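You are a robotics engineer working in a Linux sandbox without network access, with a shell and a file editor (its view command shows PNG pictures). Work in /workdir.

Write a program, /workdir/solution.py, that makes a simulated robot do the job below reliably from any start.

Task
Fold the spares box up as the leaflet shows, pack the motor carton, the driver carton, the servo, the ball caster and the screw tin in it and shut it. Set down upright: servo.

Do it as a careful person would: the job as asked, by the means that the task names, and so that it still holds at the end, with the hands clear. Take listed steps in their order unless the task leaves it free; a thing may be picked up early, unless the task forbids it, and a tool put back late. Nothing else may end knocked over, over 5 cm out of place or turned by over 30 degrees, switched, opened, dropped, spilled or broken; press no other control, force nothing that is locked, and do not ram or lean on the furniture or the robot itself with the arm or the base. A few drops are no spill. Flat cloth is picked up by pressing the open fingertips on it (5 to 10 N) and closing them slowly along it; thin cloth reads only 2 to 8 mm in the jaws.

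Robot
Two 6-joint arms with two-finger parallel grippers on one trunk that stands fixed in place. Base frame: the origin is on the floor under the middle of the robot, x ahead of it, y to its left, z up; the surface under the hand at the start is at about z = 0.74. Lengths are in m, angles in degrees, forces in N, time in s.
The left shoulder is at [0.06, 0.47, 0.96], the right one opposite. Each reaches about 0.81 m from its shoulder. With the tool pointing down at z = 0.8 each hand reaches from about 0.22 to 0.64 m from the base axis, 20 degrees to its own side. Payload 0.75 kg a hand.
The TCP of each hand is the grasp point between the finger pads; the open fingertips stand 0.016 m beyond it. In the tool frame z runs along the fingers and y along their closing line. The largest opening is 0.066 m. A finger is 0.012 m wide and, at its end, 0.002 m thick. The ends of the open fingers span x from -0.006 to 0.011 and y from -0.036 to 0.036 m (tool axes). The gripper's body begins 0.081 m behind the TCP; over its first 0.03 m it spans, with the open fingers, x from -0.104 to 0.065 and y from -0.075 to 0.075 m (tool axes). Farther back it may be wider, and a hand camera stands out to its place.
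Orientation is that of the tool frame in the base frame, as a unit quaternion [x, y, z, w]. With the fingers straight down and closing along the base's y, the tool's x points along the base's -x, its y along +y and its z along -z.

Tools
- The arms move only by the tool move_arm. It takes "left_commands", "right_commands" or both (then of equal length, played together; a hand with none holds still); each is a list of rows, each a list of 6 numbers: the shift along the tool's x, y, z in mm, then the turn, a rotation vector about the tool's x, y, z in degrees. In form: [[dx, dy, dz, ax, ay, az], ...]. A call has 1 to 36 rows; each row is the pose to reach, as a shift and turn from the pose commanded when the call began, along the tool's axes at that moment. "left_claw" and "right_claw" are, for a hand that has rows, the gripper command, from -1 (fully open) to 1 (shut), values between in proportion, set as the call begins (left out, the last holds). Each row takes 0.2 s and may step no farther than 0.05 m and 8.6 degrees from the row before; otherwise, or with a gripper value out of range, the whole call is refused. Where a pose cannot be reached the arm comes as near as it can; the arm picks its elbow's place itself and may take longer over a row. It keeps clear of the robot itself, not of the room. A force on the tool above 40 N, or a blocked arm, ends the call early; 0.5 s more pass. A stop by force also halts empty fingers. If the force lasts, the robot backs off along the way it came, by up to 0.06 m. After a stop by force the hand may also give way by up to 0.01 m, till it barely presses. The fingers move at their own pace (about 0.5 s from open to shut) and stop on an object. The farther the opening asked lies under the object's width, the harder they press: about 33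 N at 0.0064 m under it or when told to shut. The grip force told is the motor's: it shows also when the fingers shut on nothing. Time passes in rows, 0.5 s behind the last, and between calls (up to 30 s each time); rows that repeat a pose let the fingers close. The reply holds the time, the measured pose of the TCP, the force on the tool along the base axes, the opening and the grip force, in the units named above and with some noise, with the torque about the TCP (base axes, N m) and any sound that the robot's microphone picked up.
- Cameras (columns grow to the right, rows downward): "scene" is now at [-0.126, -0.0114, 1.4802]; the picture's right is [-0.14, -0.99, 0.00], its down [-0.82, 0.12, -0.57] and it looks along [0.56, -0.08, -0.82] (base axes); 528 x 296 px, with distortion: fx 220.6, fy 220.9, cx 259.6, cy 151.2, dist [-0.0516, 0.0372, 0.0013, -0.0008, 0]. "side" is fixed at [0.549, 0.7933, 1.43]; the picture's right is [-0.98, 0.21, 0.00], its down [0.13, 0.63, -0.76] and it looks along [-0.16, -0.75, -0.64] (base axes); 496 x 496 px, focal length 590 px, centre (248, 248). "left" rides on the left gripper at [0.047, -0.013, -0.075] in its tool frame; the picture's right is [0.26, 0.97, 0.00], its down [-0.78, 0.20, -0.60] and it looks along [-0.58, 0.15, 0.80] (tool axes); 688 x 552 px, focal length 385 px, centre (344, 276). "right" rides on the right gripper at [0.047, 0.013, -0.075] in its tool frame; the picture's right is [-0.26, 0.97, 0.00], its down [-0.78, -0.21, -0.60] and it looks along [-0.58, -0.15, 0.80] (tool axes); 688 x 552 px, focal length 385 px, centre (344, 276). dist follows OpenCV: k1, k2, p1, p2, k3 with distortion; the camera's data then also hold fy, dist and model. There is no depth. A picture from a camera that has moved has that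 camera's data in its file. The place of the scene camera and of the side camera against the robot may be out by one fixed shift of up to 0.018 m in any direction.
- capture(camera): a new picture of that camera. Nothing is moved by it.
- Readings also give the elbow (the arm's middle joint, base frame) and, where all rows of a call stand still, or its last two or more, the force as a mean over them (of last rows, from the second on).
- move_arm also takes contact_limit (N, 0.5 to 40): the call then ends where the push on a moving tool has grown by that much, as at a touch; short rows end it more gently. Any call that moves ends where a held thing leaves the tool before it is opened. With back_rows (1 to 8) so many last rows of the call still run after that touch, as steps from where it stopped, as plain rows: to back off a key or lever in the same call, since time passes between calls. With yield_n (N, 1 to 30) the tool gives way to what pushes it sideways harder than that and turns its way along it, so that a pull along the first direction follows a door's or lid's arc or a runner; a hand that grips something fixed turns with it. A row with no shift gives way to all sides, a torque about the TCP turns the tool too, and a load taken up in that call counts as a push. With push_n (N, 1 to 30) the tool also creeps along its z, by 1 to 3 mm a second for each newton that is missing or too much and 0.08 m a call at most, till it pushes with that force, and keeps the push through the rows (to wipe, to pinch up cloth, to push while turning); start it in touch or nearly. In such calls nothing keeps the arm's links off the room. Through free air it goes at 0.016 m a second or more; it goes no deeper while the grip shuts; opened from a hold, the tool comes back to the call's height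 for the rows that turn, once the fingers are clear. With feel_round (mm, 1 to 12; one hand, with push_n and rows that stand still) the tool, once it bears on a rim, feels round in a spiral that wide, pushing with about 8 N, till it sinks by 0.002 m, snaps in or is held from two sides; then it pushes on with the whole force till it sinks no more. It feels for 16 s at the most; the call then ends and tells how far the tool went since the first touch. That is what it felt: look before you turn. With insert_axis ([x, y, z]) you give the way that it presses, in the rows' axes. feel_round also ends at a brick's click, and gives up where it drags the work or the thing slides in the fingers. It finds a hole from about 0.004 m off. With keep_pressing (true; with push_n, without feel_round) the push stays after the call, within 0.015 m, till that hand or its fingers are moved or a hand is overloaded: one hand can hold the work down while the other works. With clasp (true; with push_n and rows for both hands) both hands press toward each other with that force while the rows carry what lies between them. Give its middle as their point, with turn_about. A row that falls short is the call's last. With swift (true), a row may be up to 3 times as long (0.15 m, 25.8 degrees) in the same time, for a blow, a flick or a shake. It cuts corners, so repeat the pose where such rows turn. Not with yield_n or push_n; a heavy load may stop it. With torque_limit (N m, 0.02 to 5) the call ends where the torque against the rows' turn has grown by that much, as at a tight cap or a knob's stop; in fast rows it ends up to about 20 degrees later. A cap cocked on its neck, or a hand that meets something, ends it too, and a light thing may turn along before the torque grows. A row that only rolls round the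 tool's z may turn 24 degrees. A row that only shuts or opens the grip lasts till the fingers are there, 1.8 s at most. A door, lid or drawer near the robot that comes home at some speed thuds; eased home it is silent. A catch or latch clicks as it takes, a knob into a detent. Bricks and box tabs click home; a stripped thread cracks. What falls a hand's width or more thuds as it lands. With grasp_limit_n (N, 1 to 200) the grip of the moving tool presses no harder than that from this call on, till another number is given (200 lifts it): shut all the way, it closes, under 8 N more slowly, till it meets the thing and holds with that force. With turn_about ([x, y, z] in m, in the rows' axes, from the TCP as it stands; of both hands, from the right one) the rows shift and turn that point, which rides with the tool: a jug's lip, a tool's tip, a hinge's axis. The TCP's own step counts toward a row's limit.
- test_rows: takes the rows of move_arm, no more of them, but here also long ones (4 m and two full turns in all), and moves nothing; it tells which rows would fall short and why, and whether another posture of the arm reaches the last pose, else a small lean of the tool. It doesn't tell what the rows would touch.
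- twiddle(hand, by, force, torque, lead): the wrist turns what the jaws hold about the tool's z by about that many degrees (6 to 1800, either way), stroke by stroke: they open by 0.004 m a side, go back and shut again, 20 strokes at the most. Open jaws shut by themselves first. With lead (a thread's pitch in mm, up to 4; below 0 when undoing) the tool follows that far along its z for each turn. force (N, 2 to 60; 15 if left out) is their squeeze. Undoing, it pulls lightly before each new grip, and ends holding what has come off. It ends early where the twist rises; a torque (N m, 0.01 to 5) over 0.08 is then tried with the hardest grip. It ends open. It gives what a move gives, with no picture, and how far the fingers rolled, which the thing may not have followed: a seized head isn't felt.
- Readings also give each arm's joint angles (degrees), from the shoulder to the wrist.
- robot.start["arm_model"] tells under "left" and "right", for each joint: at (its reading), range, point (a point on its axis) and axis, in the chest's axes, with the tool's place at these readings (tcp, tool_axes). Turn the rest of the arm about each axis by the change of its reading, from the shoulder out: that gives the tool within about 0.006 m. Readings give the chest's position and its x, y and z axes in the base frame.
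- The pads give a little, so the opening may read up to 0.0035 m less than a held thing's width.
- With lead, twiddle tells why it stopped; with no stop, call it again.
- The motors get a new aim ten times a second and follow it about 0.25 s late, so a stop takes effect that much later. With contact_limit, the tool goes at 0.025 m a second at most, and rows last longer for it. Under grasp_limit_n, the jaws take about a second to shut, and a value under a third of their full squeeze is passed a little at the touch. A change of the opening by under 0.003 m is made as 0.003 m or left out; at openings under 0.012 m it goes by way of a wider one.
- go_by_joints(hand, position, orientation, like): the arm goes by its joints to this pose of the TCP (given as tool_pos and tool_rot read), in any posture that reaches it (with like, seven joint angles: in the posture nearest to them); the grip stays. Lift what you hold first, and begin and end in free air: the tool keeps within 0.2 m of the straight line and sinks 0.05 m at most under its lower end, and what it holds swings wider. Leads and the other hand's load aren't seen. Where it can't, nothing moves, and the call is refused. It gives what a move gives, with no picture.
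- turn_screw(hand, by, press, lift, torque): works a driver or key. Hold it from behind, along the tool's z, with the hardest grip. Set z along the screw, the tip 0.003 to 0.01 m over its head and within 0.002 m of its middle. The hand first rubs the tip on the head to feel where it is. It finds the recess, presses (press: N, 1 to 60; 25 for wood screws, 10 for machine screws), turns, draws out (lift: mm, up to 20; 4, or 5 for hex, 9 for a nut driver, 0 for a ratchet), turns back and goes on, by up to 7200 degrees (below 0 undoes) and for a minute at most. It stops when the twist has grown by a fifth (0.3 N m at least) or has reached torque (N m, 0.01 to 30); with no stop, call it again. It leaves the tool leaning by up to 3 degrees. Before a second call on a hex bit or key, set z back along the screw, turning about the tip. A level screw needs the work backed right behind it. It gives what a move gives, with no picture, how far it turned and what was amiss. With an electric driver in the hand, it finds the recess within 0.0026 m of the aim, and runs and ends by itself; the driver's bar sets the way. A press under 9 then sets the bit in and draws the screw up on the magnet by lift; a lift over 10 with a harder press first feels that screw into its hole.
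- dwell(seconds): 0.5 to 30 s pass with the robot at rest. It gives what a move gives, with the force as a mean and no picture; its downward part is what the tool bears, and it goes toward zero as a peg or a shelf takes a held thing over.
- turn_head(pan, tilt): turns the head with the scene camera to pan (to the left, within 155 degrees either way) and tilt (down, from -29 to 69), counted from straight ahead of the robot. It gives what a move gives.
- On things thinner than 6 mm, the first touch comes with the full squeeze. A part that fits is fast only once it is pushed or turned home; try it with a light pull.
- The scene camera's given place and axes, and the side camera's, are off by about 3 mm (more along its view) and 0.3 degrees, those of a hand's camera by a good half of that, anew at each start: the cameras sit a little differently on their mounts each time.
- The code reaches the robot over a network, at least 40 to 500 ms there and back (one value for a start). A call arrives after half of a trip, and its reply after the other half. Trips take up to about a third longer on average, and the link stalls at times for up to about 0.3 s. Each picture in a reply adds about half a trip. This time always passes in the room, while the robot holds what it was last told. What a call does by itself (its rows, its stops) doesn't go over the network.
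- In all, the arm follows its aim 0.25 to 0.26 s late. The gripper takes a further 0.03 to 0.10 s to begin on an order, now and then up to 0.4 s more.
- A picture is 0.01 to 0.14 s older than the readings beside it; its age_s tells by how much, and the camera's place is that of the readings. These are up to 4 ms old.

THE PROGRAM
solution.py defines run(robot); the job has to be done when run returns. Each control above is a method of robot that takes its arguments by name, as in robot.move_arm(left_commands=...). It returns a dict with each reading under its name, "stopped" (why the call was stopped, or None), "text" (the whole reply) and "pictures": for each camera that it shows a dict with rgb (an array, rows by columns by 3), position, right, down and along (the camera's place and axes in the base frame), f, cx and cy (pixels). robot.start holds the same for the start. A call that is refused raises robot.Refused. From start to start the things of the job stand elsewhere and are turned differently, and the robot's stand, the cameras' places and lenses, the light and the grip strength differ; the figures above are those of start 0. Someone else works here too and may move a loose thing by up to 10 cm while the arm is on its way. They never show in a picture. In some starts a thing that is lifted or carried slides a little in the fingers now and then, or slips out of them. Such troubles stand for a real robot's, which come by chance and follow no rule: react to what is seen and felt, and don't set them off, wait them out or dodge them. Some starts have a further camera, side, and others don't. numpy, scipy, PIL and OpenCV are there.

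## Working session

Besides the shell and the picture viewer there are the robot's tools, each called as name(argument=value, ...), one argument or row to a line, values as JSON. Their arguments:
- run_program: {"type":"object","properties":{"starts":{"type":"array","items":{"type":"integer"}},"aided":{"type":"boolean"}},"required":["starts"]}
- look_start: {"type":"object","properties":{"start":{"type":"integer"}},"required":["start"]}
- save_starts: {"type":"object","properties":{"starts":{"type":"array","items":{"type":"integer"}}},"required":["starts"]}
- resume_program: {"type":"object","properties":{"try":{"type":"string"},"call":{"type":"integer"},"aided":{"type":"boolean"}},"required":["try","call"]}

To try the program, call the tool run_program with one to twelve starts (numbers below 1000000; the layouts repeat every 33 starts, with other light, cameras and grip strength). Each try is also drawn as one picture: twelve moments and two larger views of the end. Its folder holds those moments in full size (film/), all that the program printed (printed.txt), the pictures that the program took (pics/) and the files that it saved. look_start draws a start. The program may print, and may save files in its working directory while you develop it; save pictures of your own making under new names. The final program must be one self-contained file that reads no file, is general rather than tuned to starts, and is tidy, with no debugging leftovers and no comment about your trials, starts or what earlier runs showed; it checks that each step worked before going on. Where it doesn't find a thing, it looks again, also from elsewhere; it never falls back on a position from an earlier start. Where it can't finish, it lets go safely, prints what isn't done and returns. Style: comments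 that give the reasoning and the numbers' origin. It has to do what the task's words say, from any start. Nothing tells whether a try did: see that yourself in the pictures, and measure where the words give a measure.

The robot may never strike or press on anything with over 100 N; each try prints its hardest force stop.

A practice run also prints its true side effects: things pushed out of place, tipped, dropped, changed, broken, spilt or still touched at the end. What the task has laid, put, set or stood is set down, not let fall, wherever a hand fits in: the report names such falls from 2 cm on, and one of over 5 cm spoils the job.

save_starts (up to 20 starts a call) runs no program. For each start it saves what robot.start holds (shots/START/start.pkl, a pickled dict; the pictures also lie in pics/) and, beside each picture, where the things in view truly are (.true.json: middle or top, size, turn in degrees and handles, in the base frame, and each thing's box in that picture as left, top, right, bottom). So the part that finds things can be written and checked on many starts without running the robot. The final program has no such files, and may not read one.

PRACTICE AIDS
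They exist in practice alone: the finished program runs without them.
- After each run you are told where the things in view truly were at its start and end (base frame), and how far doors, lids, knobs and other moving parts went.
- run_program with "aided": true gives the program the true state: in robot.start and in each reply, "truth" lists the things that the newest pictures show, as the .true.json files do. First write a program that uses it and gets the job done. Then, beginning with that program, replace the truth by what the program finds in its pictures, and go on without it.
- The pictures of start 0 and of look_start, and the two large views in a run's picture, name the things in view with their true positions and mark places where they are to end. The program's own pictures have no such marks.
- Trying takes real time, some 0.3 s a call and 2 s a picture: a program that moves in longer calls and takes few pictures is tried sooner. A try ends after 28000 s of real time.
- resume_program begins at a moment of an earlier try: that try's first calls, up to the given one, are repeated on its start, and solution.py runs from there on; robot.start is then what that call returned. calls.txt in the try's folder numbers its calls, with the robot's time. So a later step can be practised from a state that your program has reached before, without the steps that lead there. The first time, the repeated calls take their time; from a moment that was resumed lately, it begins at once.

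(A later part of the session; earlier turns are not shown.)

```bash
cd /workdir; cat src/h_job.py; cat v/harness.py v/build.py v/x3.py
```

```text
# ---------------------------------------------------------------- the job

# Where the box lies for each step so that both arms can do it: x, y and turn, and how far its
# middle has to be from the table's near edge, for the table to bear what is pressed down.
PLACES = {("side", NEAR): (0.392, 0.16, 0, 0.135), ("side", FAR): (0.373, 0.17, 4, 0.1),
          ("ears", NEAR): (0.385, 0.17, -5, 0.1), ("ears", FAR): (0.352, 0.18, 4, 0.095),
          "front": (0.39, 0.08, 0, 0.105), "back": (0.38, 0.06, 0, 0.1), "flap": (0.38, 0.06, -6, 0.1),
          ("wing", NEAR): (0.38, 0.06, -20, 0.1), ("wing", FAR): (0.38, 0.06, 6, 0.1),
          "pack": (0.36, 0.0, 0, 0.075)}
FRONT_RANGES = {"front": (0, 94), "rim": (0, 98), "inner": (0, 110)}
SPRUNG = {"front": 40, "rim": 56, "inner": 48}      # a rolled front wall that was let go unlocked
TRAY = {"front": 90, "rim": 82, "inner": 97, **{n: 89 for s in (NEAR, FAR) for n in (("side", s), ("ear", s, FRONT))}}


class Job(Packer):
    """The steps in the leaflet's order, each looked at and repeated till it has worked."""

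    def __init__(self, robot):
        super().__init__(robot)
        self.firm = set()       # the creases that have been given their last, firm touch
        self.aside = 0.0        # how far the box has been slid aside from the place for packing
        self.lid_tried = False

    def place(self, step):
        x, y, yaw, inset = PLACES[step]
        out = max(0, self.edge + inset - x)
        # Farther out, the left arm only reaches round the ears if they are more before its shoulder.
        return x + out, y + 1.4 * out * (step[0] == "ears"), yaw

    def look(self, ranges={}, **how):
        if self.locked:
            self.angles.update(TRAY)
        super().look({n: r for n, r in ranges.items() if not (self.locked and n in TRAY)}, **how)

    def saw(self, *creases, **how):
        """Look at creases that were worked on, each given as (name, expected, lowest, highest)."""
        self.angles.update({c[0]: c[1] for c in creases})
        self.look({c[0]: c[2:] for c in creases}, **how)

    def swept(self, places):
        """How much the box would run into on its way through these poses."""
        things = ~self.plain & (GRID[..., 0] > self.edge + 0.015) | (self.ground > 0)
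        shapes = [P for B in line(self.box, places, 0.02, 4 * DEG) for P in faces(B, self.angles)[::2]]
        return np.sum(things * grid_cover(shapes))

    def way_to(self, place):
        """Poses for dragging the blank. Under the fingertips it turns by only about 0.6 radians
        per metre that it slides, so it is led to and fro where the way is too short."""
        x, y, yaw = place
        start, left = self.box[:2, 3], wrap(yaw * DEG - rotvec(self.box)[2])
        ways = []
        for aside, stroke, count in product((0, -0.025), (0, 0.04, 0.08, 0.12), (1, 2, 3)):
            stops = np.array([start, (min(start[0], x) + aside, start[1]),
                              *[(x + aside, y + stroke), (x + aside, y)] * count, (x, y)])
            run = np.cumsum(np.linalg.norm(np.diff(stops, axis=0), axis=1))
            way = [on_table(*p, yaw - a) for p, a in zip(stops[1:], left * (1 - run / (run[-1] + 1e-9)) / DEG)]
            ways.append((self.swept(way) + 5 * max(abs(left) - 0.6 * run[-1], 0) / DEG + 20 * run[-1], way))
        return min(ways, key=lambda w: w[0])[1]

    def bring(self, place, slack=1):
        """Slide the empty box to the place where the arms can do the next step."""
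        for ease in (1, 1, 1.3, 1.6, 2, 2.5):
            off = inv(on_table(*place)) @ self.box
            if np.all(abs(np.r_[off[:2, 3], rotvec(off)[2]]) < max(slack, ease) * np.array([0.008, 0.012, 3.5 * DEG])):
                return
            if not self.haul(place):
                self.drag(self.way_to(place))
            self.saw()
        raise GiveUp("the box does not slide to the place of work")

    # Each step below returns True if its aim is reached. If not, it does one piece of work
    # towards it and looks at the result.

    def clear_table(self):
        self.find_all(THINGS)
        # The caster goes first, to get a spot on the brown table, where it shows best.
        todo = sorted(filter(self.in_the_way, self.things), key=lambda n: n != "ball caster")
        if todo:
            self.map_table()
        for name in todo:
            if not self.inspect(name, self.things[name]) or not self.in_the_way(name) or self.park(name):
                break
        return not todo

    def raise_side(self, s):
        side, ear, place = ("side", s), ("ear", s, REAR), self.place(("side", s))
        angle, bent = self.angles[side], self.angles[ear]
        if side in self.firm and angle > 70:
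            return True
        if angle > 35:
            self.bring(place, 4)
            self.crease_side(s, place)
            self.firm.add(side)
            self.saw((side, 78, angle - 8, 96), (ear, bent, 0, 44), far=s == FAR)
        elif bent < 12 and angle < 12:
            self.bring(place)
            self.pinch((115.5 * s, 73.5), V, 52.7, -s * V)
            self.saw((ear, 20, 0, 36), far=s == FAR)
        else:
            self.bring(place, 2)
            self.saw((side, self.tip_side(s), angle - 4, 84), (ear, bent, 0, 44), far=s == FAR)

    def tuck_ears(self, s):
        todo = [e for e in (REAR, FRONT) if ("ear", s, e) not in self.firm]
        if not todo:
            return True
        self.bring(self.place(("ears", s)))
        along = lean(20, -42) if s == NEAR else lean(0, -40)
        closing = turn(along, 30 * DEG * (s == NEAR)) @ np.cross(Z, along)
        self.pin("right", (72, -162) if s == NEAR else (-55, -158), along, closing, force=8)
        worked = []
        for e in todo:
            # A turned ear hardly shows, so only the jaws can tell that it has come along.
            ear = "ear", s, e
            if self.crease_ear(s, e):
                self.firm.add(ear)
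            worked.append((ear, 80, 66, 96) if ear in self.firm else (ear, 35, 0, 96))
            self.angles[ear] = worked[-1][1]
        self.away("right")
        self.saw(*worked, (("side", s), 78, 60, 96))

    def fold_front(self):
        if self.locked:
            return True
        if self.angles["front"] < 9:
            self.bring(self.place(("ears", NEAR)))
            self.set_crease(FRONT, ("ear", NEAR, REAR), 60)
            return self.saw(("front", 19, 0, 44))
        self.bring(self.place("front"))
        if self.angles["front"] < 80:
            self.hold_side(self.place("front"))
            self.roll_front()
            self.angles.update(SPRUNG)
            squeezed = self.squeeze_front()
        else:
            squeezed = self.take_front("right", -20, 10)
        if squeezed:
            self.lock_tabs()
        self.leave_front()
        self.grip("left", 0.024)
        self.look(FRONT_RANGES)

    def raise_back(self):
        if self.angles["back"] + 0.75 * self.angles["lid"] > 29:
            return True
        self.bring(self.place("back"), 3)
        self.set_back(self.place("back"))
        self.angles.update({("ear", s, REAR): 84 for s in (NEAR, FAR)})
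        self.saw(("back", 37, 0, 64), ("lid", 0, -8, 24))

    def slide(self, place):
        """Slide the tray by its front wall; the right hand keeps hold of it."""
        self.away("left")
        self.take_front("right")
        self.carry("right", place)

    def let_go(self):
        self.grip("right", 0.03)
        self.away("right")

    def fold_wing(self, s):
        if self.angles["wing", s] > 76:
            return True
        self.slide(self.place(("wing", s)))
        held = self.crease_wing(s)
        self.let_go()
        self.saw((("wing", s), 87, 64 * held, 112))

    def fold_flap(self):
        if self.angles["flap"] > 40:
            return True
        self.slide(self.place("flap"))
        self.crease_flap()
        self.let_go()
        self.saw(("back", self.angles["back"], 10, 64))

    def pack(self):
        place = np.add(self.place("pack"), (0, self.aside, 0))
        gap, turned = apart(self.box, on_table(*place))
        if gap > 0.015 or turned > 6 * DEG:
            self.slide(place)
            self.let_go()
            return self.saw()
        self.map_table()
        self.check_box(250)     # the shadows of what is packed look brown, too
        inside = self.view_of(apply(self.box, [0, 0, 0.01]), 0.27)
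        todo = [name for name in THINGS if name not in self.packed or self.look_inside(name, inside) is None]
        if "servo" not in todo and self.lying("servo"):
            self.packed.remove("servo")
            return False
        missing = self.find_all(todo)
        # What the jaws had till its place may just be hard to see there, unless it shows outside.
        self.packed -= set(todo) - set(missing)
        if self.packed == set(THINGS):
            self.saw()
            return True
        lost = [name for name in missing if name not in self.packed]
        # What has slipped into the box is taken again and set down properly, before anything lands on it.
        for name in lost if self.aside else []:
            T = self.look_inside(name, inside)
            if T is not None:
                self.things[name] = T
                if not self.stow(name) and not (name == "servo" and self.lying(name)):
                    self.packed.add(name)
                return False
        for name in todo if self.aside or not lost else []:
            if name not in missing and (not self.inspect(name, self.things[name]) or self.stow(name)):
                return False
        # What is not to be found or taken may have fallen against the front wall, so the box gives way.
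        self.aside = 0.04

    def close(self):
        # Without its flap tucked in, the lid springs back to some 50 degrees at either crease.
        nearly = self.angles["back"] + self.angles["lid"] > 150
        if nearly and "lid" in self.firm and self.angles["back"] + self.angles["lid"] > 168:
            return True
        if nearly:
            self.come("right", self.on_lid(90), OPEN)
        else:
            # A lid that did not go down before has most likely caught on a side wall with a wing.
            for s in (NEAR, FAR) * self.lid_tried:
                self.angles["wing", s] = 75
                self.fold_wing(s)
            self.angles["flap"], self.lid_tried = 62, True
            self.slide(self.place("pack"))
            self.lift_lid()
            self.lower_lid()
            self.tuck_flap()
        self.firm.discard("lid")
        self.angles.update(back=90, lid=90, flap=90)
        home = self.press_home()
        if not nearly:
            self.follow({"left": [shifted(self.arms["left"].now, self.box[:3, :3] @ (0, 0.02, 0.02))]})
            self.away("left")
        if home:
            self.seat_rim()
            self.firm.add("lid")
        self.away("right")
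        self.saw(("back", 90, 30, 94), ("lid", 90, 0, 94))

    def steps(self):
        """What is to be done, the step that does it, and the creases that it works on."""
        for s, name in ((NEAR, "near"), (FAR, "far")):
            yield f"raise the {name} side wall", partial(self.raise_side, s), {("side", s): (0, 96), ("ear", s, REAR): (0, 44)}
        for s, name in ((FAR, "far"), (NEAR, "near")):
            yield f"turn the {name} ears in", partial(self.tuck_ears, s), {("ear", s, e): (0, 96) for e in (FRONT, REAR)}
        yield "roll the front wall over and lock it", self.fold_front, FRONT_RANGES
        yield "crease the back wall", self.raise_back, {"back": (0, 64), "lid": (-8, 24)}
        for s, name in ((NEAR, "near"), (FAR, "far")):
            yield f"crease the lid's {name} wing", partial(self.fold_wing, s), {("wing", s): (0, 112)}
        yield "crease the lid's flap", self.fold_flap, {"back": (0, 64), "lid": (-8, 24)}
        yield "pack the five things", self.pack, {}
        yield "shut the lid", self.close, {"back": (30, 94), "lid": (0, 94)}

    def withdraw(self):
        """Let go, without dropping a load from a height, and take both hands away."""
        arm = self.arms["right"]
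        if self.load and arm.width > THINGS[self.load].width - 0.005:
            self.put_down()
        self.load = None
        for hand in HANDS:
            self.grip(hand, min(self.arms[hand].width + 0.02, OPEN), grasp_limit_n=200)
        for hand in HANDS:
            self.away(hand)

    def insist(self, step, doubts={}, tries=8):
        """Repeat a step till it has worked. After a mishap, let go and look again first."""
        upset = False
        for _ in range(tries):
            try:
                if upset:
                    self.withdraw()
                    self.look(doubts, close=False)
                    self.look(doubts)
                    upset = False
                if step():
                    return
            except Upset as mishap:
                print("beginning the step anew:", mishap)
                self.note("UPSET %s" % mishap)
                upset = True
        raise GiveUp("the step keeps going wrong")

    def do(self, step, doubts):
        if step not in (self.pack, self.close):
            self.insist(self.clear_table, tries=14)
        self.insist(step, doubts, 20 if step == self.pack else 8)


def run(robot):
    job = Job(robot)
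    todo = list(job.steps())
    try:
        job.calibrate()
        while todo:
            job.do(*todo[0][1:])
            todo.pop(0)
    except (GiveUp, Upset, robot.Refused) as reason:
        print(f"Giving up: {reason}. Not done:", "; ".join(step[0] for step in todo))
    try:
        job.withdraw()
    except (Upset, robot.Refused) as reason:
        print("The hands could not be taken clear:", reason)
import sys; sys.path.insert(0,'/workdir/v')
from x3 import *
run=runner(whole)
"""concatenate src into one file without the logging lines"""
import glob,re,sys,ast
s=''.join(open(f).read() for f in sorted(glob.glob('/workdir/src/[a-z]_*.py')))
s=re.sub(r'(?m)^ *self\.(note|cap|report)\(.*\n','',s)
ast.parse(s)
open(sys.argv[1] if len(sys.argv)>1 else '/workdir/solution.py','w').write(s)
print(len(s.splitlines()),'lines;',sum(len(l)>120 for l in s.splitlines()),'over 120')
from chk import *
from x2 import NAMES,QUIET
import traceback,time
Top=Job if 'Job' in globals() else Folder
class X(Top):
    """logs against the truth when aided; keeps all pictures"""
    def __init__(s,robot):
        s.f=open('log.txt','w',buffering=1);s.n=-1;s.shots=[];s.tang={};s.tthings={};s.gauge=np.eye(4);s.last={};s.fresh=[];s.marks={}
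        s.t0=time.time();Top.__init__(s,robot)
    def p(s,*a): print(s.n,*a,file=s.f)
    def truth(s,r):
        for t in r.get('truth',[]):
            s.tthings[t['name']]=t
            if 'now' in t and t['name'][11:] in NAMES: s.tang[NAMES[t['name'][11:]]]=t['now']
        s.fresh=r.get('truth',[])
    def take(s,r):
        s.n+=1;s.truth(r)
        for l in r['text'].split('\n'):
            if not l.startswith(QUIET+('taken',)): s.p('#',l[:200])
        if r.get('stopped') and getattr(s,'verbose',0): s.p('STOP',repr(r['stopped']),[k for k in r if 'sound' in k or 'heard' in k])
        Top.take(s,r)
        if r.get('stopped') and 'held thing' not in r['stopped']: s.note('stop L','left');s.note('stop R','right')
        return r
    def tbox(s):
        if 'spares box' not in s.tthings: return None
        b=s.tthings['spares box'];A=[(0,0)];B=[b['centre'][:2]];yaw=b['yaw']
        piv={'front wall':(0,-.0765),'back wall':(0,.0765),'left side':(-.0915,0),'right side':(.0915,0)}
        for t in s.fresh:
            if t['name'][11:] in piv and 'pivot' in t: A.append(piv[t['name'][11:]]);B.append(t['pivot'][:2])
        A=np.array(A,float);B=np.array(B);a=A-A.mean(0);b=B-B.mean(0)
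        if np.ptp(A,axis=0).max()>0.1: yaw=(np.degrees(np.arctan2((a[:,0]*b[:,1]-a[:,1]*b[:,0]).sum(),(a*b).sum()))+yaw)/2
        R=turn(UP,yaw*DEG);return pose(R,[*(B.mean(0)-R[:2,:2]@A.mean(0)),TABLE])
    def shot(s,name):
        s.flush();r=s.robot.capture(camera=name);s.n+=1;s.truth(r);pic=r['pictures'][name]
        s.shots.append(dict(n=s.n,cam=name,pic=pic,q={h:s.arms[h].q for h in HANDS},w={h:s.arms[h].width for h in HANDS},ang=dict(s.tang),things=dict(s.tthings),tbox=s.tbox(),gauge=s.gauge,box=s.box,angles=dict(s.angles)))
        return r
    def picture(s,name): return s.shot(name)['pictures'][name]
    def view(s,name,*a):
        v=Top.view(s,name,*a);s.shots[-1]['camera']=v.camera.copy();return v
    def cap(s,*cams):
        for c in cams:
            if c!='side' or s.has_side: s.shot(c)
    def boxerr(s):
        T=s.tbox()
        if T is None: return ''
        d=inv(s.gauge@T)@s.box;return 'err(%.1f %.1f %.1f)'%(*d[:2,3]*1000,rotvec(d)[2]/DEG)
    def look(s,ranges={},far=False,close=True):
        t=time.time();Top.look(s,ranges,far=far,close=close);s.shots[-1]['ranges']=ranges;s.shots[-1]['hand']=close
        s.p('look',s.boxerr(),' '.join('%s=%.0f%s'%(nm(k),v,'/%.0f'%s.tang[k] if k in s.tang else '') for k,v in s.angles.items() if k in ranges or abs(v-s.tang.get(k,v))>2.5),'(%.3f %.3f %.0f)'%(*s.box[:2,3],rotvec(s.box)[2]/DEG))
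        if getattr(s,'cheat',0):
            for k,v in s.tang.items():
                if abs(v-s.angles[k])>6 and any(NAMES.get(t['name'][11:])==k for t in s.fresh): s.angles[k]=v
    def swing(s,h,q,depth=3):
        if depth<3: s.p('split',h,depth)
        Top.swing(s,h,q,depth)
    def report(s,sightings,misses):
        s.p('calib',' '.join('%s%.1f'%(g[0][0],np.linalg.norm(m)) for g,m in zip(sightings,misses)),s.boxerr(),'t%.0f'%(time.time()-s.t0))
        if s.tbox() is not None: s.gauge=s.box@inv(s.tbox())
        s.sightings=sightings
    def note(s,tag,h=None):
        o=''
        if 'spares box' in s.tthings: b=s.tthings['spares box'];o='(%.3f %.3f %.0f%s)'%(*b['centre'][:2],b['yaw'],' t%s'%b['tilt'] if b['tilt'] else '')
        if h: a=s.arms[h];o+=' tip%s F%s w%.1f'%(s.where(h).round().astype(int).tolist(),a.force.round().astype(int).tolist(),a.width*1000)
        s.p(tag,o,' '.join('%s=%.0f'%(nm(k),v) for k,v in s.tang.items() if abs(v-s.last.get(k,0))>0.9))
        s.last={k:(v if abs(v-s.last.get(k,0))>0.9 else s.last.get(k,0)) for k,v in s.tang.items()}
    def tell(s):
        T=s.tbox()
        if T is not None: s.p('things',' '.join('%s%s%s'%(n[:5],(apply(inv(T),s.tthings[n]['centre'])*1000).round().astype(int).tolist(),' t%s'%s.tthings[n]['tilt'] if s.tthings[n].get('tilt') else '') for n in THINGS if n in s.tthings).replace(', ',','))
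    def withdraw(s):
        Top.withdraw(s);s.tell()
    def state(s): return {k:v for k,v in s.__dict__.items() if k not in ('f','robot','shots','marks','reply')}
    def mark(s,tag):
        pickle.dump((s.n,s.state()),open('marks.pk','ab'));s.p('MARK',tag,'t%.0f'%(time.time()-s.t0))
    def save(s):
        s.flush()
    def flush(s):
        for h in s.shots: pickle.dump({**h,'pic':{**h['pic'],'rgb':cv2.imencode('.png',h['pic']['rgb'],[cv2.IMWRITE_PNG_COMPRESSION,1])[1]}},open('shots.pk','ab'))
        s.shots.clear()
def frames(f):
    f=open(f,'rb')
    while f.peek(1): yield pickle.load(f)
def load_shots(run,keep=lambda h:True):
    import os;d='/workdir/runs/'+run
    if os.path.exists(d+'/shots.pkl'): return [h for h in pickle.load(open(d+'/shots.pkl','rb')) if keep(h)]
    return [{**h,'pic':{**h['pic'],'rgb':cv2.imdecode(h['pic']['rgb'],1)}} for h in frames(d+'/shots.pk') if keep(h)]
def load_marks(run):
    import os;d='/workdir/runs/'+run
    return pickle.load(open(d+'/marks.pkl','rb')) if os.path.exists(d+'/marks.pkl') else dict(frames(d+'/marks.pk'))
def runner(f,resume=None):
    def run(robot):
        if resume:
            e=X.__new__(X);e.__dict__.update(load_marks(resume[0])[resume[1]])
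            e.f=open('log.txt','w',buffering=1);e.robot=robot;e.shots=[];e.marks={};e.t0=time.time();e.reply=robot.start;e.load=getattr(e,'load',None);e.clicks=getattr(e,'clicks',0);e.things=getattr(e,'things',{});e.packed=getattr(e,'packed',set());e.firm=getattr(e,'firm',set());e.lid_tried=getattr(e,'lid_tried',False);e.aside=getattr(e,'aside',0);e.shapes={n:LYING[n] if n in LYING and getattr(e,'shapes',THINGS)[n].period==360 and getattr(e,'shapes',THINGS)[n].patch is None else THINGS[n] for n in THINGS}
        else: e=X(robot);e.has_side='side' in robot.start['pictures']
        try: f(e)
        except Exception: print(" | ".join(l.strip()[-60:] for l in traceback.format_exc().split("\n") if "File" in l and "src" in l)[-300:],traceback.format_exc().strip().split("\n")[-1][:300],file=e.f)
        e.p('END t%.0f cpu%.0f'%(time.time()-e.t0,time.process_time()));e.save()
    return run

def whole(e,first=0,last=99):
    if not hasattr(e,'seam'): e.calibrate();e.mark('calibrated')
    for k,(text,step,doubts) in enumerate(e.steps()):
        if first<=k<=last: e.do(step,doubts);e.mark('%d %s'%(k,text))
    e.withdraw();e.cap('side','scene');e.note('end');e.p({nm(k):round(v) for k,v in e.tang.items()})

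def replay(e,s):
    """the View that the program made of a kept shot"""
    v=View(s['pic'],s['camera'])
    if s['cam'] in HANDS:
        arm=e.arms[s['cam']];fingers=hand_points(arm.actual(s['q'][s['cam']]),s['w'][s['cam']])[:-len(HULL)].reshape(2,-1,3)
        for f in fingers: cv2.fillConvexPoly(v.rgb,cv2.convexHull(v.project(f).round().astype(np.int32)),(0.01,)*3)
    return v

def resync(e,box=None,**angles):
    """after resuming at a call that is not a mark (hands in free air)"""
    e.take(e.robot.start)
    for h in HANDS: e.swing(h,e.arms[h].q)
    if box is not None: e.box=on_table(*box)
    e.angles.update(angles)
def fine(e,tag,h='right'):
    a=e.arms[h];b=e.tthings['spares box'];T=inv(e.box)@a.now
    e.p(tag,'f%.1f r%.1f i%.1f'%tuple(e.tang[k] for k in ('front','rim','inner')),'w%.1f'%(a.width*1000),e.where(h).round(1),a.force.round(),'lean%.1f'%(np.arctan2(-T[1,2],-T[2,2])/DEG),'g%.0f'%e.reply[h+'_grip_force'],'(%.3f %.3f %.0f t%s)'%(*b['centre'][:2],b['yaw'],b['tilt']))
```

```bash
cd /workdir; cat src/c_box.py src/d_see.py
```

```text
# ---------------------------------------------------------------- the blank

# Box frame, in mm: origin under the middle of the floor, u across towards the side wall
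# that is far from the robot, v towards the lid, z up. Sizes were measured on the blank.
CARD = 3.0
U, V, Z = np.eye(3)
NEAR, FAR, FRONT, REAR = -1, 1, -1, 1


def mirrored(half):
    return half + [(-u, v) for u, v in reversed(half)]


def blank():
    """Each panel's parent, a point of its crease, its way out from there and its outline."""
    panels = {
        "floor": (None, (0, 0), V, mirrored([(91.5, -76.5), (91.5, 76.5)])),
        "front": ("floor", (0, -76.5), -V, mirrored([(94.3, -121.5), (94.3, -76.5)])),
        "rim": ("front", (0, -121.5), -V, mirrored([(89.9, -128.5), (90, -121.5)])),
        "inner": ("rim", (0, -128.5), -V, mirrored([(33, -171.7), (35, -175), (67, -175), (69, -171.7),
                                                    (87.3, -171.7), (89.9, -128.5)])),
        "back": ("floor", (0, 76.5), V, mirrored([(92.5, 76.5), (92.5, 121.7)])),
        "lid": ("back", (0, 121.7), V, mirrored([(88.2, 121.7), (88.2, 265)])),
        "flap": ("lid", (0, 265), V, mirrored([(82.7, 265), (70.7, 302)])),
    }
    for s in (NEAR, FAR):
        def flip(points):
            return [(s * u, v) for u, v in points[::s]]
        panels["side", s] = ("floor", (91.5 * s, 0), s * U,
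                             flip([(91.5, -74.3), (137.5, -74.3), (137.5, 74.3), (91.5, 74.3)]))
        panels["ear", s, FRONT] = (("side", s), (115 * s, -73.5), -V, flip(
            [(95.7, -132.3), (125.5, -132.3), (136, -112.3), (136, -73.5), (95.7, -73.5)]))
        panels["ear", s, REAR] = (("side", s), (115 * s, 73.5), V, flip(
            [(95.2, 73.5), (135.7, 73.5), (135.7, 106), (125.7, 126.2), (95.2, 126.2)]))
        panels["wing", s] = ("lid", (87 * s, 200), s * U, flip(
            [(87, 128), (95, 129.8), (103, 135), (110, 143), (117, 154), (124.7, 167.5),
             (124.7, 243.8), (87, 258.5)]))
    return panels


PANELS = blank()
CREASES = list(PANELS)[1:]


def fold(angles):
    """Where each panel of the flat blank goes (4 x 4, mm) at these crease angles (degrees)."""
    frames = {"floor": np.eye(4)}
    for name in CREASES:
        parent, point, out, _ = PANELS[name]
        R = turn(np.cross(out, Z), angles.get(name, 0) * DEG)
        p = np.r_[point, CARD / 2]
        frames[name] = frames[parent] @ pose(R, p - R @ p)
    return frames


# ---------------------------------------------------------------- seeing the card

class View:
    """One picture and the true pose of its camera. Colours are in units of the table's."""

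    def __init__(self, picture, camera, spread=(0.001, 0.15 * DEG)):
        self.camera = camera
        self.spread = np.repeat(spread, 3)      # how far that pose may be out
        self.focal = np.array([picture["f"], picture.get("fy", picture["f"])])
        self.centre = np.array([picture["cx"], picture["cy"]]) - 0.5
        self.dist = picture.get("dist", [0] * 5)
        rgb = cv2.GaussianBlur(picture["rgb"].astype(np.float32), (0, 0), 0.7) + 5
        # Whatever the light, log(red / blue) is 0.45 to 0.75 on the table and 0.45 less on card.
        tint = np.log(rgb[..., 0] / rgb[..., 2])
        wood = (abs(tint - 0.6) < 0.25) & (rgb[..., 1] > 55)
        self.rgb = rgb / (np.median(rgb[wood], 0) if wood.any() else np.float32([125, 95, 70]))
        self.shape = tint.shape

    def project(self, P, camera=None):
        Q = apply(inv(self.camera if camera is None else camera), P)
        x, y = np.moveaxis(np.clip(Q[..., :2] / np.maximum(Q[..., 2:], 0.01), -8, 8), -1, 0)
        k1, k2, p1, p2, k3 = self.dist
        r = np.minimum(x * x + y * y, 2.5)      # the polynomial only holds inside the picture
        g = 1 + r * (k1 + r * (k2 + r * k3))
        return np.stack([x * g + 2 * p1 * x * y + p2 * (r + 2 * x * x),
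                         y * g + 2 * p2 * x * y + p1 * (r + 2 * y * y)], -1) * self.focal + self.centre

    def colours(self, pixels):
        """Colours at these pixels; black outside the picture."""
        return cv2.remap(self.rgb, pixels.astype(np.float32), None, cv2.INTER_LINEAR,
                         borderValue=(0.01,) * 3)

    def cover(self, polygons, camera=None):
        mask = np.zeros(self.shape, np.uint8)
        for P in polygons:
            cv2.fillPoly(mask, [np.round(self.project(P, camera) * 8).astype(np.int32)], 1, shift=3)
        return mask


def is_wood(c):
    return (abs(np.log(c[..., 2] / c[..., 0])) < 0.17) & (c[..., 1] > 0.4)


def is_card(c):
    return (abs(np.log(c[..., 2] / c[..., 0]) - 0.47) < 0.22) & (c[..., 1] > 0.85)


def faces(box, angles):
    """Both faces of every panel as polygons in the base frame."""
    frames = fold(angles)
    return [apply(box, apply(frames[name], [(u, v, z) for u, v in PANELS[name][3]]) / 1000)
            for name in PANELS for z in (0, CARD)]


def shaded(view, shape):
    """Mask of the outer faces that the lamp does not reach; they may take the table's colour."""
    eye = view.camera[:3, 3]
    return view.cover([P for P, Q in zip(shape[::2], shape[1::2])
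                       if (Q - P)[0] @ (eye - P[0]) < 0 and (Q - P)[0, 2] > -0.001]) > 0


def edge_points(step=4):
    """Points along every panel's outline: its panel, place, way along and way out."""
    rows = []
    for k, (_, _, _, outline) in enumerate(PANELS.values()):
        A = np.array(outline, float)
        B = np.roll(A, -1, 0)
        sense = np.sign(np.sum(A[:, 0] * B[:, 1] - A[:, 1] * B[:, 0]))
        for a, b in zip(A, B):
            length = np.linalg.norm(b - a)
            if length > 6:
                t = (b - a) / length
                rows += [[k, *(a + t * s), 0, *t, 0, sense * t[1], -sense * t[0], 0]
                         for s in np.linspace(2.5, length - 2.5, max(2, int(length / step)))]
    rows = np.array(rows)
    return rows[:, 0].astype(int), rows[:, 1:4], rows[:, 4:7], rows[:, 7:]


EDGES = edge_points()


def placed(box, angles, panel, P):
    """Points of the flat blank (mm), each on the panel of that number, in the base frame."""
    F = np.array(list(fold(angles).values()))[panel]
    return apply(box, (np.einsum("nij,nj->ni", F[:, :3, :3], P) + F[:, :3, 3]) / 1000)


def skyline(view, box, angles):
    """The edge points that stand against the background: panel, point, pixel and normal."""
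    panel, P, along, out = EDGES
    low, high, ahead, beyond = (placed(box, angles, panel, P + d) for d in (0, CARD * Z, along, out))
    inside = np.sum((high - low) * (view.camera[:3, 3] - low), 1, keepdims=True) > 0    # which face shows
    low, high, ahead, beyond = map(view.project, (low, high, ahead, beyond))
    t = ahead - low
    normal = t[:, ::-1] * (1, -1) / (np.linalg.norm(t, axis=1, keepdims=True) + 1e-9)
    normal *= np.sign(np.sum(normal * (beyond - low), 1, keepdims=True))
    # The cut edge is mostly brown, so the white ends close to the face that shows.
    hidden = inside == (np.sum(normal * (high - low), 1, keepdims=True) > 0)
    height = 0.5 + np.where(inside, 1, -1) * np.where(hidden, 0.35, 0.12)
    pixel = low + height * (high - low)
    shape = faces(box, angles)
    card, dim = view.cover(shape), shaded(view, shape)
    keep = np.all((pixel > 6) & (pixel < np.array(view.shape[::-1]) - 7), 1)
    for d, mask in ((2.5, card), (5, card), (-1.5, dim)):
        col, row = np.round(np.where(keep[:, None], pixel + d * normal, 0)).astype(int).T
        keep &= mask[row, col] == 0
    return panel[keep], (P + height * CARD * Z)[keep], pixel[keep], normal[keep]


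def find_edges(view, pixel, normal, reach):
    """How far along each normal (pixels) card gives way to table; NaN where it does not."""
    s = np.arange(-np.ceil(reach.max()) - 3, np.ceil(reach.max()) + 3.1, 0.5)
    c = view.colours(pixel[:, None] + normal[:, None] * s[:, None])
    # Blue less red is zero on the table, in shadow too, and mixes linearly across an edge.
    pale = c[..., 2] - c[..., 0]
    drop = (pale[:, 4:-8] - pale[:, 8:-4]) * (is_card(c[:, :-12]) & is_wood(c[:, 12:]))
    s = s[6:-6]
    best = np.argmax(drop * (abs(s) <= reach[:, None]) / (1 + (s / reach[:, None]) ** 2), 1)
    near = np.clip(best[:, None] + np.arange(-3, 4), 0, len(s) - 1)
    rows = np.arange(len(best))[:, None]
    slope = np.maximum(pale[:, 4:-8] - pale[:, 8:-4], 0)[rows, near] ** 2
    offset = np.sum(slope * s[near], 1) / (slope.sum(1) + 1e-9) + 0.23   # the shaded cut eats into the white
    return np.where((drop[rows[:, 0], best] > 0.08) & (abs(s[best]) <= reach), offset, np.nan)


def fit(views, box, angles, spread, loose):
    """Move the box, its `loose` creases and the cameras till the outline lies on the card's edges.

    `spread` (m, radians) and `loose` (degrees for each crease) say how far these may be out.
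    Returns the box, the angles, the share of the seen edges that fit, and the covariance.
    """
    names, cameras = list(loose), [v.camera for v in views]
    scale = np.concatenate([[spread[0], spread[0], spread[1]], list(loose.values()),
                            *(v.spread for v in views)])

    def unpack(x):
        y = x * scale
        bent = {**angles, **{n: angles[n] + d for n, d in zip(names, y[3:])}}
        return (box @ twist([y[0], y[1], 0, 0, 0, y[2]]), bent,
                [c @ twist(t) for c, t in zip(cameras, y[3 + len(names):].reshape(-1, 6))])

    x, n = np.zeros(len(scale)), len(scale)
    for doubt in (2.5, 1.5, 0.9, 0.5, 0.25, 0.12, 0.06, 0.03, 0):
        B, A, C = unpack(x)
        nudged = [unpack(x + 0.01 * e) for e in np.eye(n)]
        rows, misses, widths = [np.zeros((0, n))], [[]], [[]]
        for k, view in enumerate(views):
            view.camera = C[k]
            panel, P, pixel, normal = skyline(view, B, A)
            if len(P):
                J = np.stack([np.sum((view.project(placed(b, a, panel, P), c[k]) - pixel) * normal, 1)
                              for b, a, c in nudged], 1) / 0.01
                reach = np.clip(doubt * np.linalg.norm(J, axis=1), 3, 50)
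                miss = find_edges(view, pixel, normal, reach)
                seen = np.isfinite(miss)
                rows.append(J[seen]), misses.append(miss[seen]), widths.append(reach[seen] / 4)
        J, miss, width = np.vstack(rows), np.concatenate(misses), np.concatenate(widths)
        step = np.zeros(n)
        for _ in range(4):
            # Cauchy weights; neighbouring points err alike, so each counts as if 2 pixels sure.
            w = 1 / (1 + ((miss - J @ step) / width) ** 2) / np.maximum(2, width) ** 2
            H = J.T @ (J * w[:, None]) + np.eye(n)
            step = np.linalg.solve(H, J.T @ (w * miss) - x)
        x += step
    B, A, C = unpack(x)
    for view, camera in zip(views, C):
        view.camera = camera
    return B, A, int(np.sum(abs(miss - J @ step) < 1.2)), np.linalg.inv(H) * np.outer(scale, scale)


CELL = 0.004            # the table as a grid: rows run along x, columns along y
GRID = np.stack(np.meshgrid(np.arange(0.05, 0.85, CELL), np.arange(-0.55, 0.75, CELL), [TABLE],
                            indexing="ij"), -1)[:, :, 0]


def cells(P):
    return (np.asarray(P)[..., 1::-1] - GRID[0, 0, 1::-1]) / CELL


def cast(P, eye):
    """Where the rays from the eye through these points meet the table."""
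    return eye + (P - eye) * (eye[2] - TABLE) / np.maximum(eye[2] - P[..., 2:], 0.02)


def grid_cover(polygons):
    mask = np.zeros(GRID.shape[:2], np.uint8)
    for P in polygons:
        cv2.fillPoly(mask, [np.round(cells(P) * 8).astype(np.int32)], 1, shift=3)
    return mask


def search(view, box, angles, reach, turns, brown=1):
    """Slide the box's shape over the table to where it is card within and table round about."""
    c = view.colours(view.project(GRID))
    wood, card = np.float32(is_wood(c)), np.float32(is_card(c) * brown)
    n, found = int(reach / CELL), []
    wood, card = (np.pad(a, n) for a in (wood, card))
    for a in turns:
        B = box @ pose(turn(UP, a * DEG))
        shape = grid_cover([cast(P, view.camera[:3, 3]) for P in faces(B, angles)])
        ring = cv2.dilate(shape, np.ones((7, 7))) - shape
        band = shape - cv2.erode(shape, np.ones((7, 7)))
        score = (cv2.matchTemplate(wood, np.float32(ring) - shape, cv2.TM_CCORR)
                 + cv2.matchTemplate(card, np.float32(band) - 0.7 * np.float32(ring), cv2.TM_CCORR))
        i, j = np.unravel_index(score.argmax(), score.shape)
        found.append((score.max() / (ring.sum() + band.sum()), shifted(B, np.r_[i - n, j - n, 0] * CELL)))
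    return max(found, key=lambda f: f[0])
```

```bash
cd /workdir; cat src/e_watch.py
```

```text
# ---------------------------------------------------------------- knowing where things are

# Views for the calibration: place on the blank, distance, lean back and aside, roll. They
# were picked by covariance analysis to leave about 0.6 mm at the fingertips during the work.
POSTURES = ((0, 0.3, 10, 0, 50), (0.04, 0.35, 10, -25, 100), (0.08, 0.3, 60, -25, 100),
            (0, 0.35, 45, -45, -50), (0.08, 0.35, 10, -45, 0), (0, 0.25, 60, 0, -150),
            (0.08, 0.3, 10, 25, -100), (0, 0.3, -10, 25, -50), (0.08, 0.3, -10, 45, 50),
            (0.08, 0.25, 10, 45, 150), (0.08, 0.35, 30, 25, 50))
ITEM_HEIGHT = 0.032      # of the tallest loose thing, which may stand anywhere
FLAT = dict.fromkeys(CREASES, 0.0)
# Corners of the gripper's slide and of its two cameras (tool frame), from the hand's pictures.
HULL = np.array([(x, y, z) for xs, ys, zs in (((-35, 0, 35), range(-78, 79, 26), (-112, -75)),
                                              ((-120, -88, -55), (-22, 0, 22), (-150, -95)),
                                              ((65,), (-28, 28), (-100, -78)))
                 for x in xs for y in ys for z in zs]) / 1000


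PLATFORM = np.where(GRID[..., 0] < 0.19, 0.1, 0)      # the robot's own, beside the table


def hand_points(T, width=OPEN):
    """Points on the hand's outside. The fingers widen by 0.026 m over their 0.076 m."""
    fingers = [(x + k * flare, side * (width / 2 + y * (0.002 + k * 0.026)), 0.016 - k * 0.076)
               for side in (-1, 1) for k in (0, 0.15, 0.3, 0.5, 0.75, 1)
               for x, flare in ((0, -0.034), (0.01, 0.018)) for y in (0, 1)]
    return apply(T, np.vstack([fingers, HULL]))


def lookup(grid, P):
    col, row = np.round(cells(P)).astype(int).T
    return grid[np.clip(row, 0, grid.shape[0] - 1), np.clip(col, 0, grid.shape[1] - 1)]


def stated(picture):
    axes = np.stack([picture[k] for k in ("right", "down", "along")], 1)
    return pose(Rot.from_matrix(axes).as_matrix(), picture["position"])


def on_table(x, y, degrees):
    return pose(turn(UP, degrees * DEG), (x, y, TABLE))


class Watcher(Body):
    """Calibrates the arms on the flat blank, then keeps track of the box and its creases."""

    def __init__(self, robot):
        super().__init__(robot)
        self.head_error = np.zeros(6)
        self.box, self.angles = on_table(0.42, 0.12, 0), dict(FLAT)
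        # Heights over the table. Till it is seen, the leaflet is taken to be as near as can be.
        self.ground = np.maximum(np.clip(2 * (GRID[..., 0] - 0.53), 0, 0.3), PLATFORM)

    def picture(self, name):
        return self.robot.capture(camera=name)["pictures"][name]

    def view(self, name, width=OPEN):
        if name == "scene":
            picture = self.picture(name)
            self.head = stated(picture)
            return View(picture, self.head @ twist(self.head_error), (0.0005, 0.02 * DEG))
        # Shut fingers would hide much; the wrist settles while they open.
        self.grip(name, width, grasp_limit_n=200)
        arm = self.arms[name]
        view = View(self.picture(name), arm.camera(arm.q))
        fingers = hand_points(arm.now, arm.width)[:-len(HULL)].reshape(2, -1, 3)
        for finger in fingers:
            outline = cv2.convexHull(view.project(finger).round().astype(np.int32))
            cv2.fillConvexPoly(view.rgb, outline, (0.01,) * 3)
        return view

    def reaches(self, hand, T, bent=14):
        """Whether T is well within reach, with the wrist `bent` enough to turn every way."""
        arm = self.arms[hand]
        q, miss = arm.solve(T, arm.posture(T))
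        spare = np.ptp(arm.limits, axis=1) / 2 - abs(q - arm.limits.mean(1))
        return miss < 0.001 and q[4] >= bent * DEG and np.all(spare > np.radians([4, 2, 10, 4, 4, 4]))

    def box_heights(self, spare=4):
        """How high the box stands over each cell, with some cells to spare round it."""
        card = np.zeros(self.ground.shape, np.float32)
        for P in faces(self.box, self.angles):
            card = np.maximum(card, grid_cover([P]) * np.float32(P[:, 2].max() - TABLE))
        return cv2.dilate(card, np.ones((2 * spare + 1,) * 2))

    def heights(self, least=ITEM_HEIGHT):
        return np.maximum(np.maximum(self.ground, least), self.box_heights())

    def room(self, T, heights, width=OPEN):
        P = hand_points(T, width)
        return np.min(P[:, 2] - TABLE - lookup(heights, P))

    def travel(self, hand, T, depth=2):
        """Go by the joints; where that would swing the hand into something, by a point above."""
        arm, heights = self.arms[hand], self.heights()
        way = [arm.actual(q) for q in np.linspace(arm.q, arm.solve(T, arm.posture(T))[0], 13)]
        room = [self.room(W, heights) for W in way]
        worst = int(np.argmin(room))
        if depth and room[worst] < min(0.03, room[0] - 0.004, room[-1] - 0.004):
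            inward = unit((arm.shoulder - way[worst][:3, 3]) * (1, 1, 0))
            for k in np.arange(0.04, 0.2, 0.02):
                via = shifted(way[worst], k * (UP + 0.5 * inward))
                if self.room(via, heights) > 0.05 and self.reaches(hand, via, 0):
                    self.travel(hand, via, depth - 1)
                    return self.travel(hand, T, depth - 1)
        self.jump(hand, T)

    def viewpoint(self, hand, target, distance, back=0, aside=0, roll=0):
        """Tool pose from which the hand's camera sees the target, clear of the fingers.

        The hand leans `back` towards its shoulder and `aside`, and further back if it must.
        """
        arm = self.arms[hand]
        out, heights = unit((target - arm.shoulder) * (1, 1, 0)), self.heights()
        across = np.cross(UP, out)
        for more, farther in sorted(product(range(0, 48, 8), (0, 0.04, 0.08)), key=lambda c: c[0] + 200 * c[1]):
            along = np.tan(min(back + more, 65) * DEG) * out + np.tan(aside * DEG) * across - UP
            R = tool_axes(along, across) @ turn(Z, roll * DEG)
            sight = (distance + farther) * unit([-0.42, 0.11 * arm.side, 0.9])
            T = pose(R, target - R @ (arm.mount[:3, 3] + sight))
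            if self.room(T, heights) > 0.035 and self.reaches(hand, T, 0):
                return T

    def above(self, T, way=UP, least=0.0):
        """The pose moved that way till the hand is clear of everything."""
        heights = self.heights()
        for k in np.arange(least, 0.2, 0.01):
            if self.room(shifted(T, k * way), heights) > 0.02:
                break
        return shifted(T, k * way)

    def rise(self, hand):
        T = self.above(self.arms[hand].now)
        if apart(T, self.arms[hand].now)[0] > 0.005:
            self.follow({hand: [T]}, hold=0, relax=False)

    def away(self, hand):
        """Take the arm out of the other's way and out of the head camera's view of the work."""
        side = self.arms[hand].side
        T = pose(tool_axes([0.1, 0, -1], V), [0.33, 0.5 * side, 1.02])
        if apart(T, self.arms[hand].now)[0] > 0.03:
            self.rise(hand)
            self.travel(hand, T)

    def find_blank(self):
        for pan, tilt in ((5, 55), (20, 50), (-10, 60)):
            self.take(self.robot.turn_head(pan=pan, tilt=tilt))
            view = self.view("scene")
            score, box = search(view, on_table(0.42, 0.12, 0), FLAT, 0.3, range(-60, 61, 3))
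            if score > 0.55:
                self.box = fit([view], box, FLAT, (0.006, 2 * DEG), {})[0]
                return view
        raise GiveUp("the flat blank is not to be seen")

    def sighting(self, name, view):
        """The camera's pose against the flat blank, and the matrix that weighs its error."""
        view.spread = np.repeat([0.012, 2.5 * DEG], 3)
        _, _, count, cov = fit([view], self.box, FLAT, (1e-6, 1e-6), {})
        if count < 70:
            return []
        weight = np.linalg.inv(np.linalg.cholesky(cov[3:, 3:] / 4 + np.diag(np.repeat([2e-4, 4e-4], 3) ** 2)))
        return [(name, self.head if name == "scene" else self.arms[name].q, inv(self.box) @ view.camera, weight)]

    def adjust(self, sightings, box):
        """The errors of arms and head, and the blank's place, that explain all sightings."""
        spread = np.r_[Arm.SPREAD, Arm.SPREAD, [0.009] * 3, [0.3 * DEG] * 3, 0.03, 0.03, 0.1]
        own = {"left": np.arange(20), "right": np.arange(20, 40), "scene": np.arange(40, 46)}

        def place(e):
            return box @ twist([*e[46:48], 0, 0, 0, e[48]])

        def miss(x, name, reading, seen, weight):
            e = x * spread
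            camera = reading @ twist(e[own[name]]) if name == "scene" else self.arms[name].camera(reading, e[own[name]])
            E = inv(place(e) @ seen) @ camera
            return weight @ np.r_[E[:3, 3], rotvec(E)]

        x, nudge = np.zeros(len(spread)), 1e-4 * np.eye(len(spread))
        for k in range(5):
            misses = np.array([miss(x, *s) for s in sightings])
            H, g = np.eye(len(x)), x.copy()
            for s, r in zip(sightings, misses):
                J = np.zeros((6, len(x)))
                for i in (*own[s[0]], 46, 47, 48):
                    J[:, i] = (miss(x + nudge[i], *s) - r) / 1e-4
                w = 1 if k < 2 else 1 / (1 + r @ r / 36)    # once it is near, outliers count less
                H, g = H + w * J.T @ J, g + w * J.T @ r
            x -= np.linalg.solve(H, g)
        e = x * spread
        self.box, self.head_error = place(e), e[own["scene"]]
        for hand in HANDS:
            self.arms[hand].errors = e[own[hand]]
        return misses

    def feel_friction(self, hand):
        """Up and down through free air over the place of work, to learn the joints' lags."""
        T = pose(tool_axes(-UP, V), (0.4, 0.05 * self.arms[hand].side, TABLE + 0.07))
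        self.travel(hand, T)
        for height in (0.04, 0) * 4:
            self.follow({hand: [shifted(T, UP * height)]}, free=True)

    def calibrate(self):
        """Show the flat blank to each hand's camera in postures as varied as the work's."""
        for hand in HANDS:
            self.grip(hand, OPEN)
            self.away(hand)
        for _ in range(3):
            first = self.find_blank()
            box, sightings = self.box, self.sighting("scene", first)
            for hand in HANDS:
                arm = self.arms[hand]
                for k, (v, distance, back, aside, roll) in enumerate(POSTURES):
                    target = apply(self.box, [0, 0.02 + v * arm.side, 0])
                    T = self.viewpoint(hand, target, distance, back, aside * arm.side, roll * arm.side)
                    if T is None:
                        continue
                    self.travel(hand, T)
                    view = self.view(hand)
                    reach = 0.08 if k == 0 else 0.024
                    found = search(view, self.box, FLAT, reach, np.linspace(-125, 125, 11) * reach)[1]
                    view.camera = self.box @ inv(found) @ view.camera
                    sightings += self.sighting(hand, view)
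                    if k % 3 == 0:
                        misses = self.adjust(sightings, box)
                self.feel_friction(hand)
                self.away(hand)
            misses = self.adjust(sightings, box)
            self.report(sightings, misses)
            before = self.box
            view = self.find_blank()
            names = [s[0] for s, m in zip(sightings, misses) if np.linalg.norm(m) < 8]
            # If someone has shifted the blank meanwhile, the sightings do not belong together.
            if apart(before, self.box)[0] < 0.003 and min(map(names.count, HANDS)) >= 5:
                return self.survey(view, first=True)
        raise GiveUp("the hands' cameras do not agree about the blank")

    def hidden(self, view):
        """The cells of the table that the box hides in this view."""
        return grid_cover([cast(P, view.camera[:3, 3]) for P in faces(self.box, self.angles)])

    def survey(self, view, first=False):
        """Map what is bare of the brown table and of the grey bench to its right."""
        c, x = view.colours(view.project(GRID)), GRID[..., 0]
        blank = cv2.dilate(self.hidden(view), np.ones((5, 5))) > 0
        wood = (is_wood(c) & (c[..., 1] > 0.7) | blank) & (x > 0.24)
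        seam = int(np.argmax(wood[(x[:, 0] > 0.27) & (x[:, 0] < 0.78)].mean(0) > 0.4))
        grey = np.median(c[(x[:, 0] > 0.27) & (x[:, 0] < 0.78), max(seam - 10, 0):max(seam - 2, 1)], (0, 1))
        shade = np.log(c / grey)
        bench = (np.ptp(shade, axis=2) < 0.1) & (abs(shade[..., 1]) < 0.2)
        wood[:, :seam] = bench[:, seam:] = False
        self.seam, self.plain = GRID[0, seam, 1], wood | bench
        self.plain[:, seam - 2:seam + 2] = self.plain[:, seam - 3, None] & self.plain[:, seam + 2, None]
        if first:
            self.edge = x[np.argmax(wood[:, seam:].mean(1) > 0.3), 0]
            # The leaflets face the robot and lean back by 29 degrees, so they rise with the distance.
            white = cv2.morphologyEx(np.uint8(is_card(c) & ~self.plain & (x > 0.5)), cv2.MORPH_CLOSE, np.ones((5, 1)))
            tall = cv2.morphologyEx(white, cv2.MORPH_OPEN, np.ones((25, 25)))
            foot = np.float32(np.where(tall.any(0), x[tall.argmax(0), 0], 9))[None]
            foot[foot > cv2.erode(foot, np.ones((1, 25))) + 0.014] = 9     # slanting edges are only perspective
            rise = np.clip(1.9 * (x + 0.008 - cv2.erode(foot, np.ones((1, 3)))), 0, 0.3)
            # Farther on the bench stand someone else's things, which are all kept clear of.
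            self.ground = np.maximum(np.where(GRID[..., 1] < self.seam - 0.18, np.maximum(self.ground, 0.05), rise), PLATFORM)
            # Only where the table is known to be brown does white mean card.
            self.brown = cv2.erode(cv2.morphologyEx(np.uint8(wood), cv2.MORPH_CLOSE, np.ones((21, 21))),
                                   np.ones((3, 3))) * (rise == 0)
            self.last_seen = c

    def evidence(self, view):
        """For each pixel, +1 for card before the brown table and -1 for the bare table."""
        rims = cv2.findContours(np.uint8(self.brown), cv2.RETR_EXTERNAL, cv2.CHAIN_APPROX_NONE)[0]
        known = view.cover([GRID[r[:, 0, 1], r[:, 0, 0]] for r in rims])
        tint = np.log(view.rgb[..., 2] / view.rgb[..., 0])      # 0.32 where they mix half and half
        valid = (tint > -0.17) & (tint < 0.75) & (view.rgb[..., 1] > np.interp(tint, [0.1, 0.3], [0.4, 0.85]))
        return np.clip((tint - 0.32) / 0.15, -1, known) * valid

    def look(self, ranges={}, far=False, close=True):
        """Measure the box, and the creases that may lie anywhere in their `ranges`.

        The head's camera looks across the box and the left hand's along it. The `far` side
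        wall rises along both lines of sight, unless the hand goes right over it.
        """
        views = []
        if close:
            self.rise("left")
            target = apply(self.box, [0.05 * far, 0.03, 0.02])
            self.travel("left", self.viewpoint("left", target, 0.42, 12, -10, 40 + 30 * far))
            views.append(self.view("left"))
        views.append(self.view("scene"))
        box, angles = self.track(views, ranges)
        shape = self.evidence(views[-1])[views[-1].cover(faces(box, angles)) > 0]
        if np.mean(shape < -0.5) > 0.15 or np.mean(shape > 0.5) < 0.15:
            raise Upset("the box does not look as it should")
        self.box, self.angles = box, angles
        self.last_seen = views[-1].colours(views[-1].project(GRID))

    def track(self, views, ranges):
        signs, cameras = [self.evidence(v) for v in views], [v.camera for v in views]

        def agreement(box, angles):
            shape = faces(box, angles)
            covered = sum(np.sum(e * v.cover(shape)) for e, v in zip(signs, views))
            # Where the pictures cannot tell, the expected angle wins.
            return covered - 3 * sum(abs(angles[n] - self.angles[n]) for n in ranges)

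        def fitted(box, angles, doubt):
            for view, camera in zip(views, cameras):
                view.camera = camera
            loose = {n: doubt if n in ranges else 0.7 for n in CREASES if n in ranges or abs(angles[n]) > 3}
            return fit(views, box, angles, (0.005, 1.5 * DEG), loose)[:2]

        def refine(box):
            # Most of the outline does not depend on the doubtful creases, so the box comes first.
            box, angles = fitted(box, self.angles, 10)
            # The lid rides on the back wall, so these two are also tried together.
            for names in [("back", "lid")] * ("lid" in ranges) + [(n,) for n in ranges] * 2:
                tried = [[np.clip(angles[n], *ranges[n]), *np.arange(*ranges[n], 4.0 * len(names))] for n in names]
                angles = max([{**angles, **dict(zip(names, a))} for a in product(*tried)],
                             key=lambda a: agreement(box, a))
            found = fitted(box, angles, 3)
            return agreement(*found), found

        score, best = refine(self.box)
        slid = search(views[-1], self.box, best[1], 0.14, range(-36, 37, 3), self.brown)[1]
        gap, turned = apart(slid, best[0])
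        if gap > 0.008 or turned > 3 * DEG:
            best = max((score, best), refine(slid), key=lambda found: found[0])[1]
        # A crease that was bent right over comes to rest more repeatably than it can be seen.
        angles = {n: best[1][n] if n in ranges and (a < 60 or abs(best[1][n] - a) > 10) else a
                  for n, a in self.angles.items()}
        return fitted(best[0], angles, 0.7)[0], angles

    def check_box(self, most=40):
        """If many cells show table where the last look had card, someone has shifted the box."""
        view = self.view("scene")
        bare = is_card(self.last_seen) & is_wood(view.colours(view.project(GRID))) & (self.hidden(view) > 0)
        self.note("bare %d" % bare.sum()) if bare.sum() > 15 else None
        if bare.sum() > most:
            raise Upset("the box has been moved")
```

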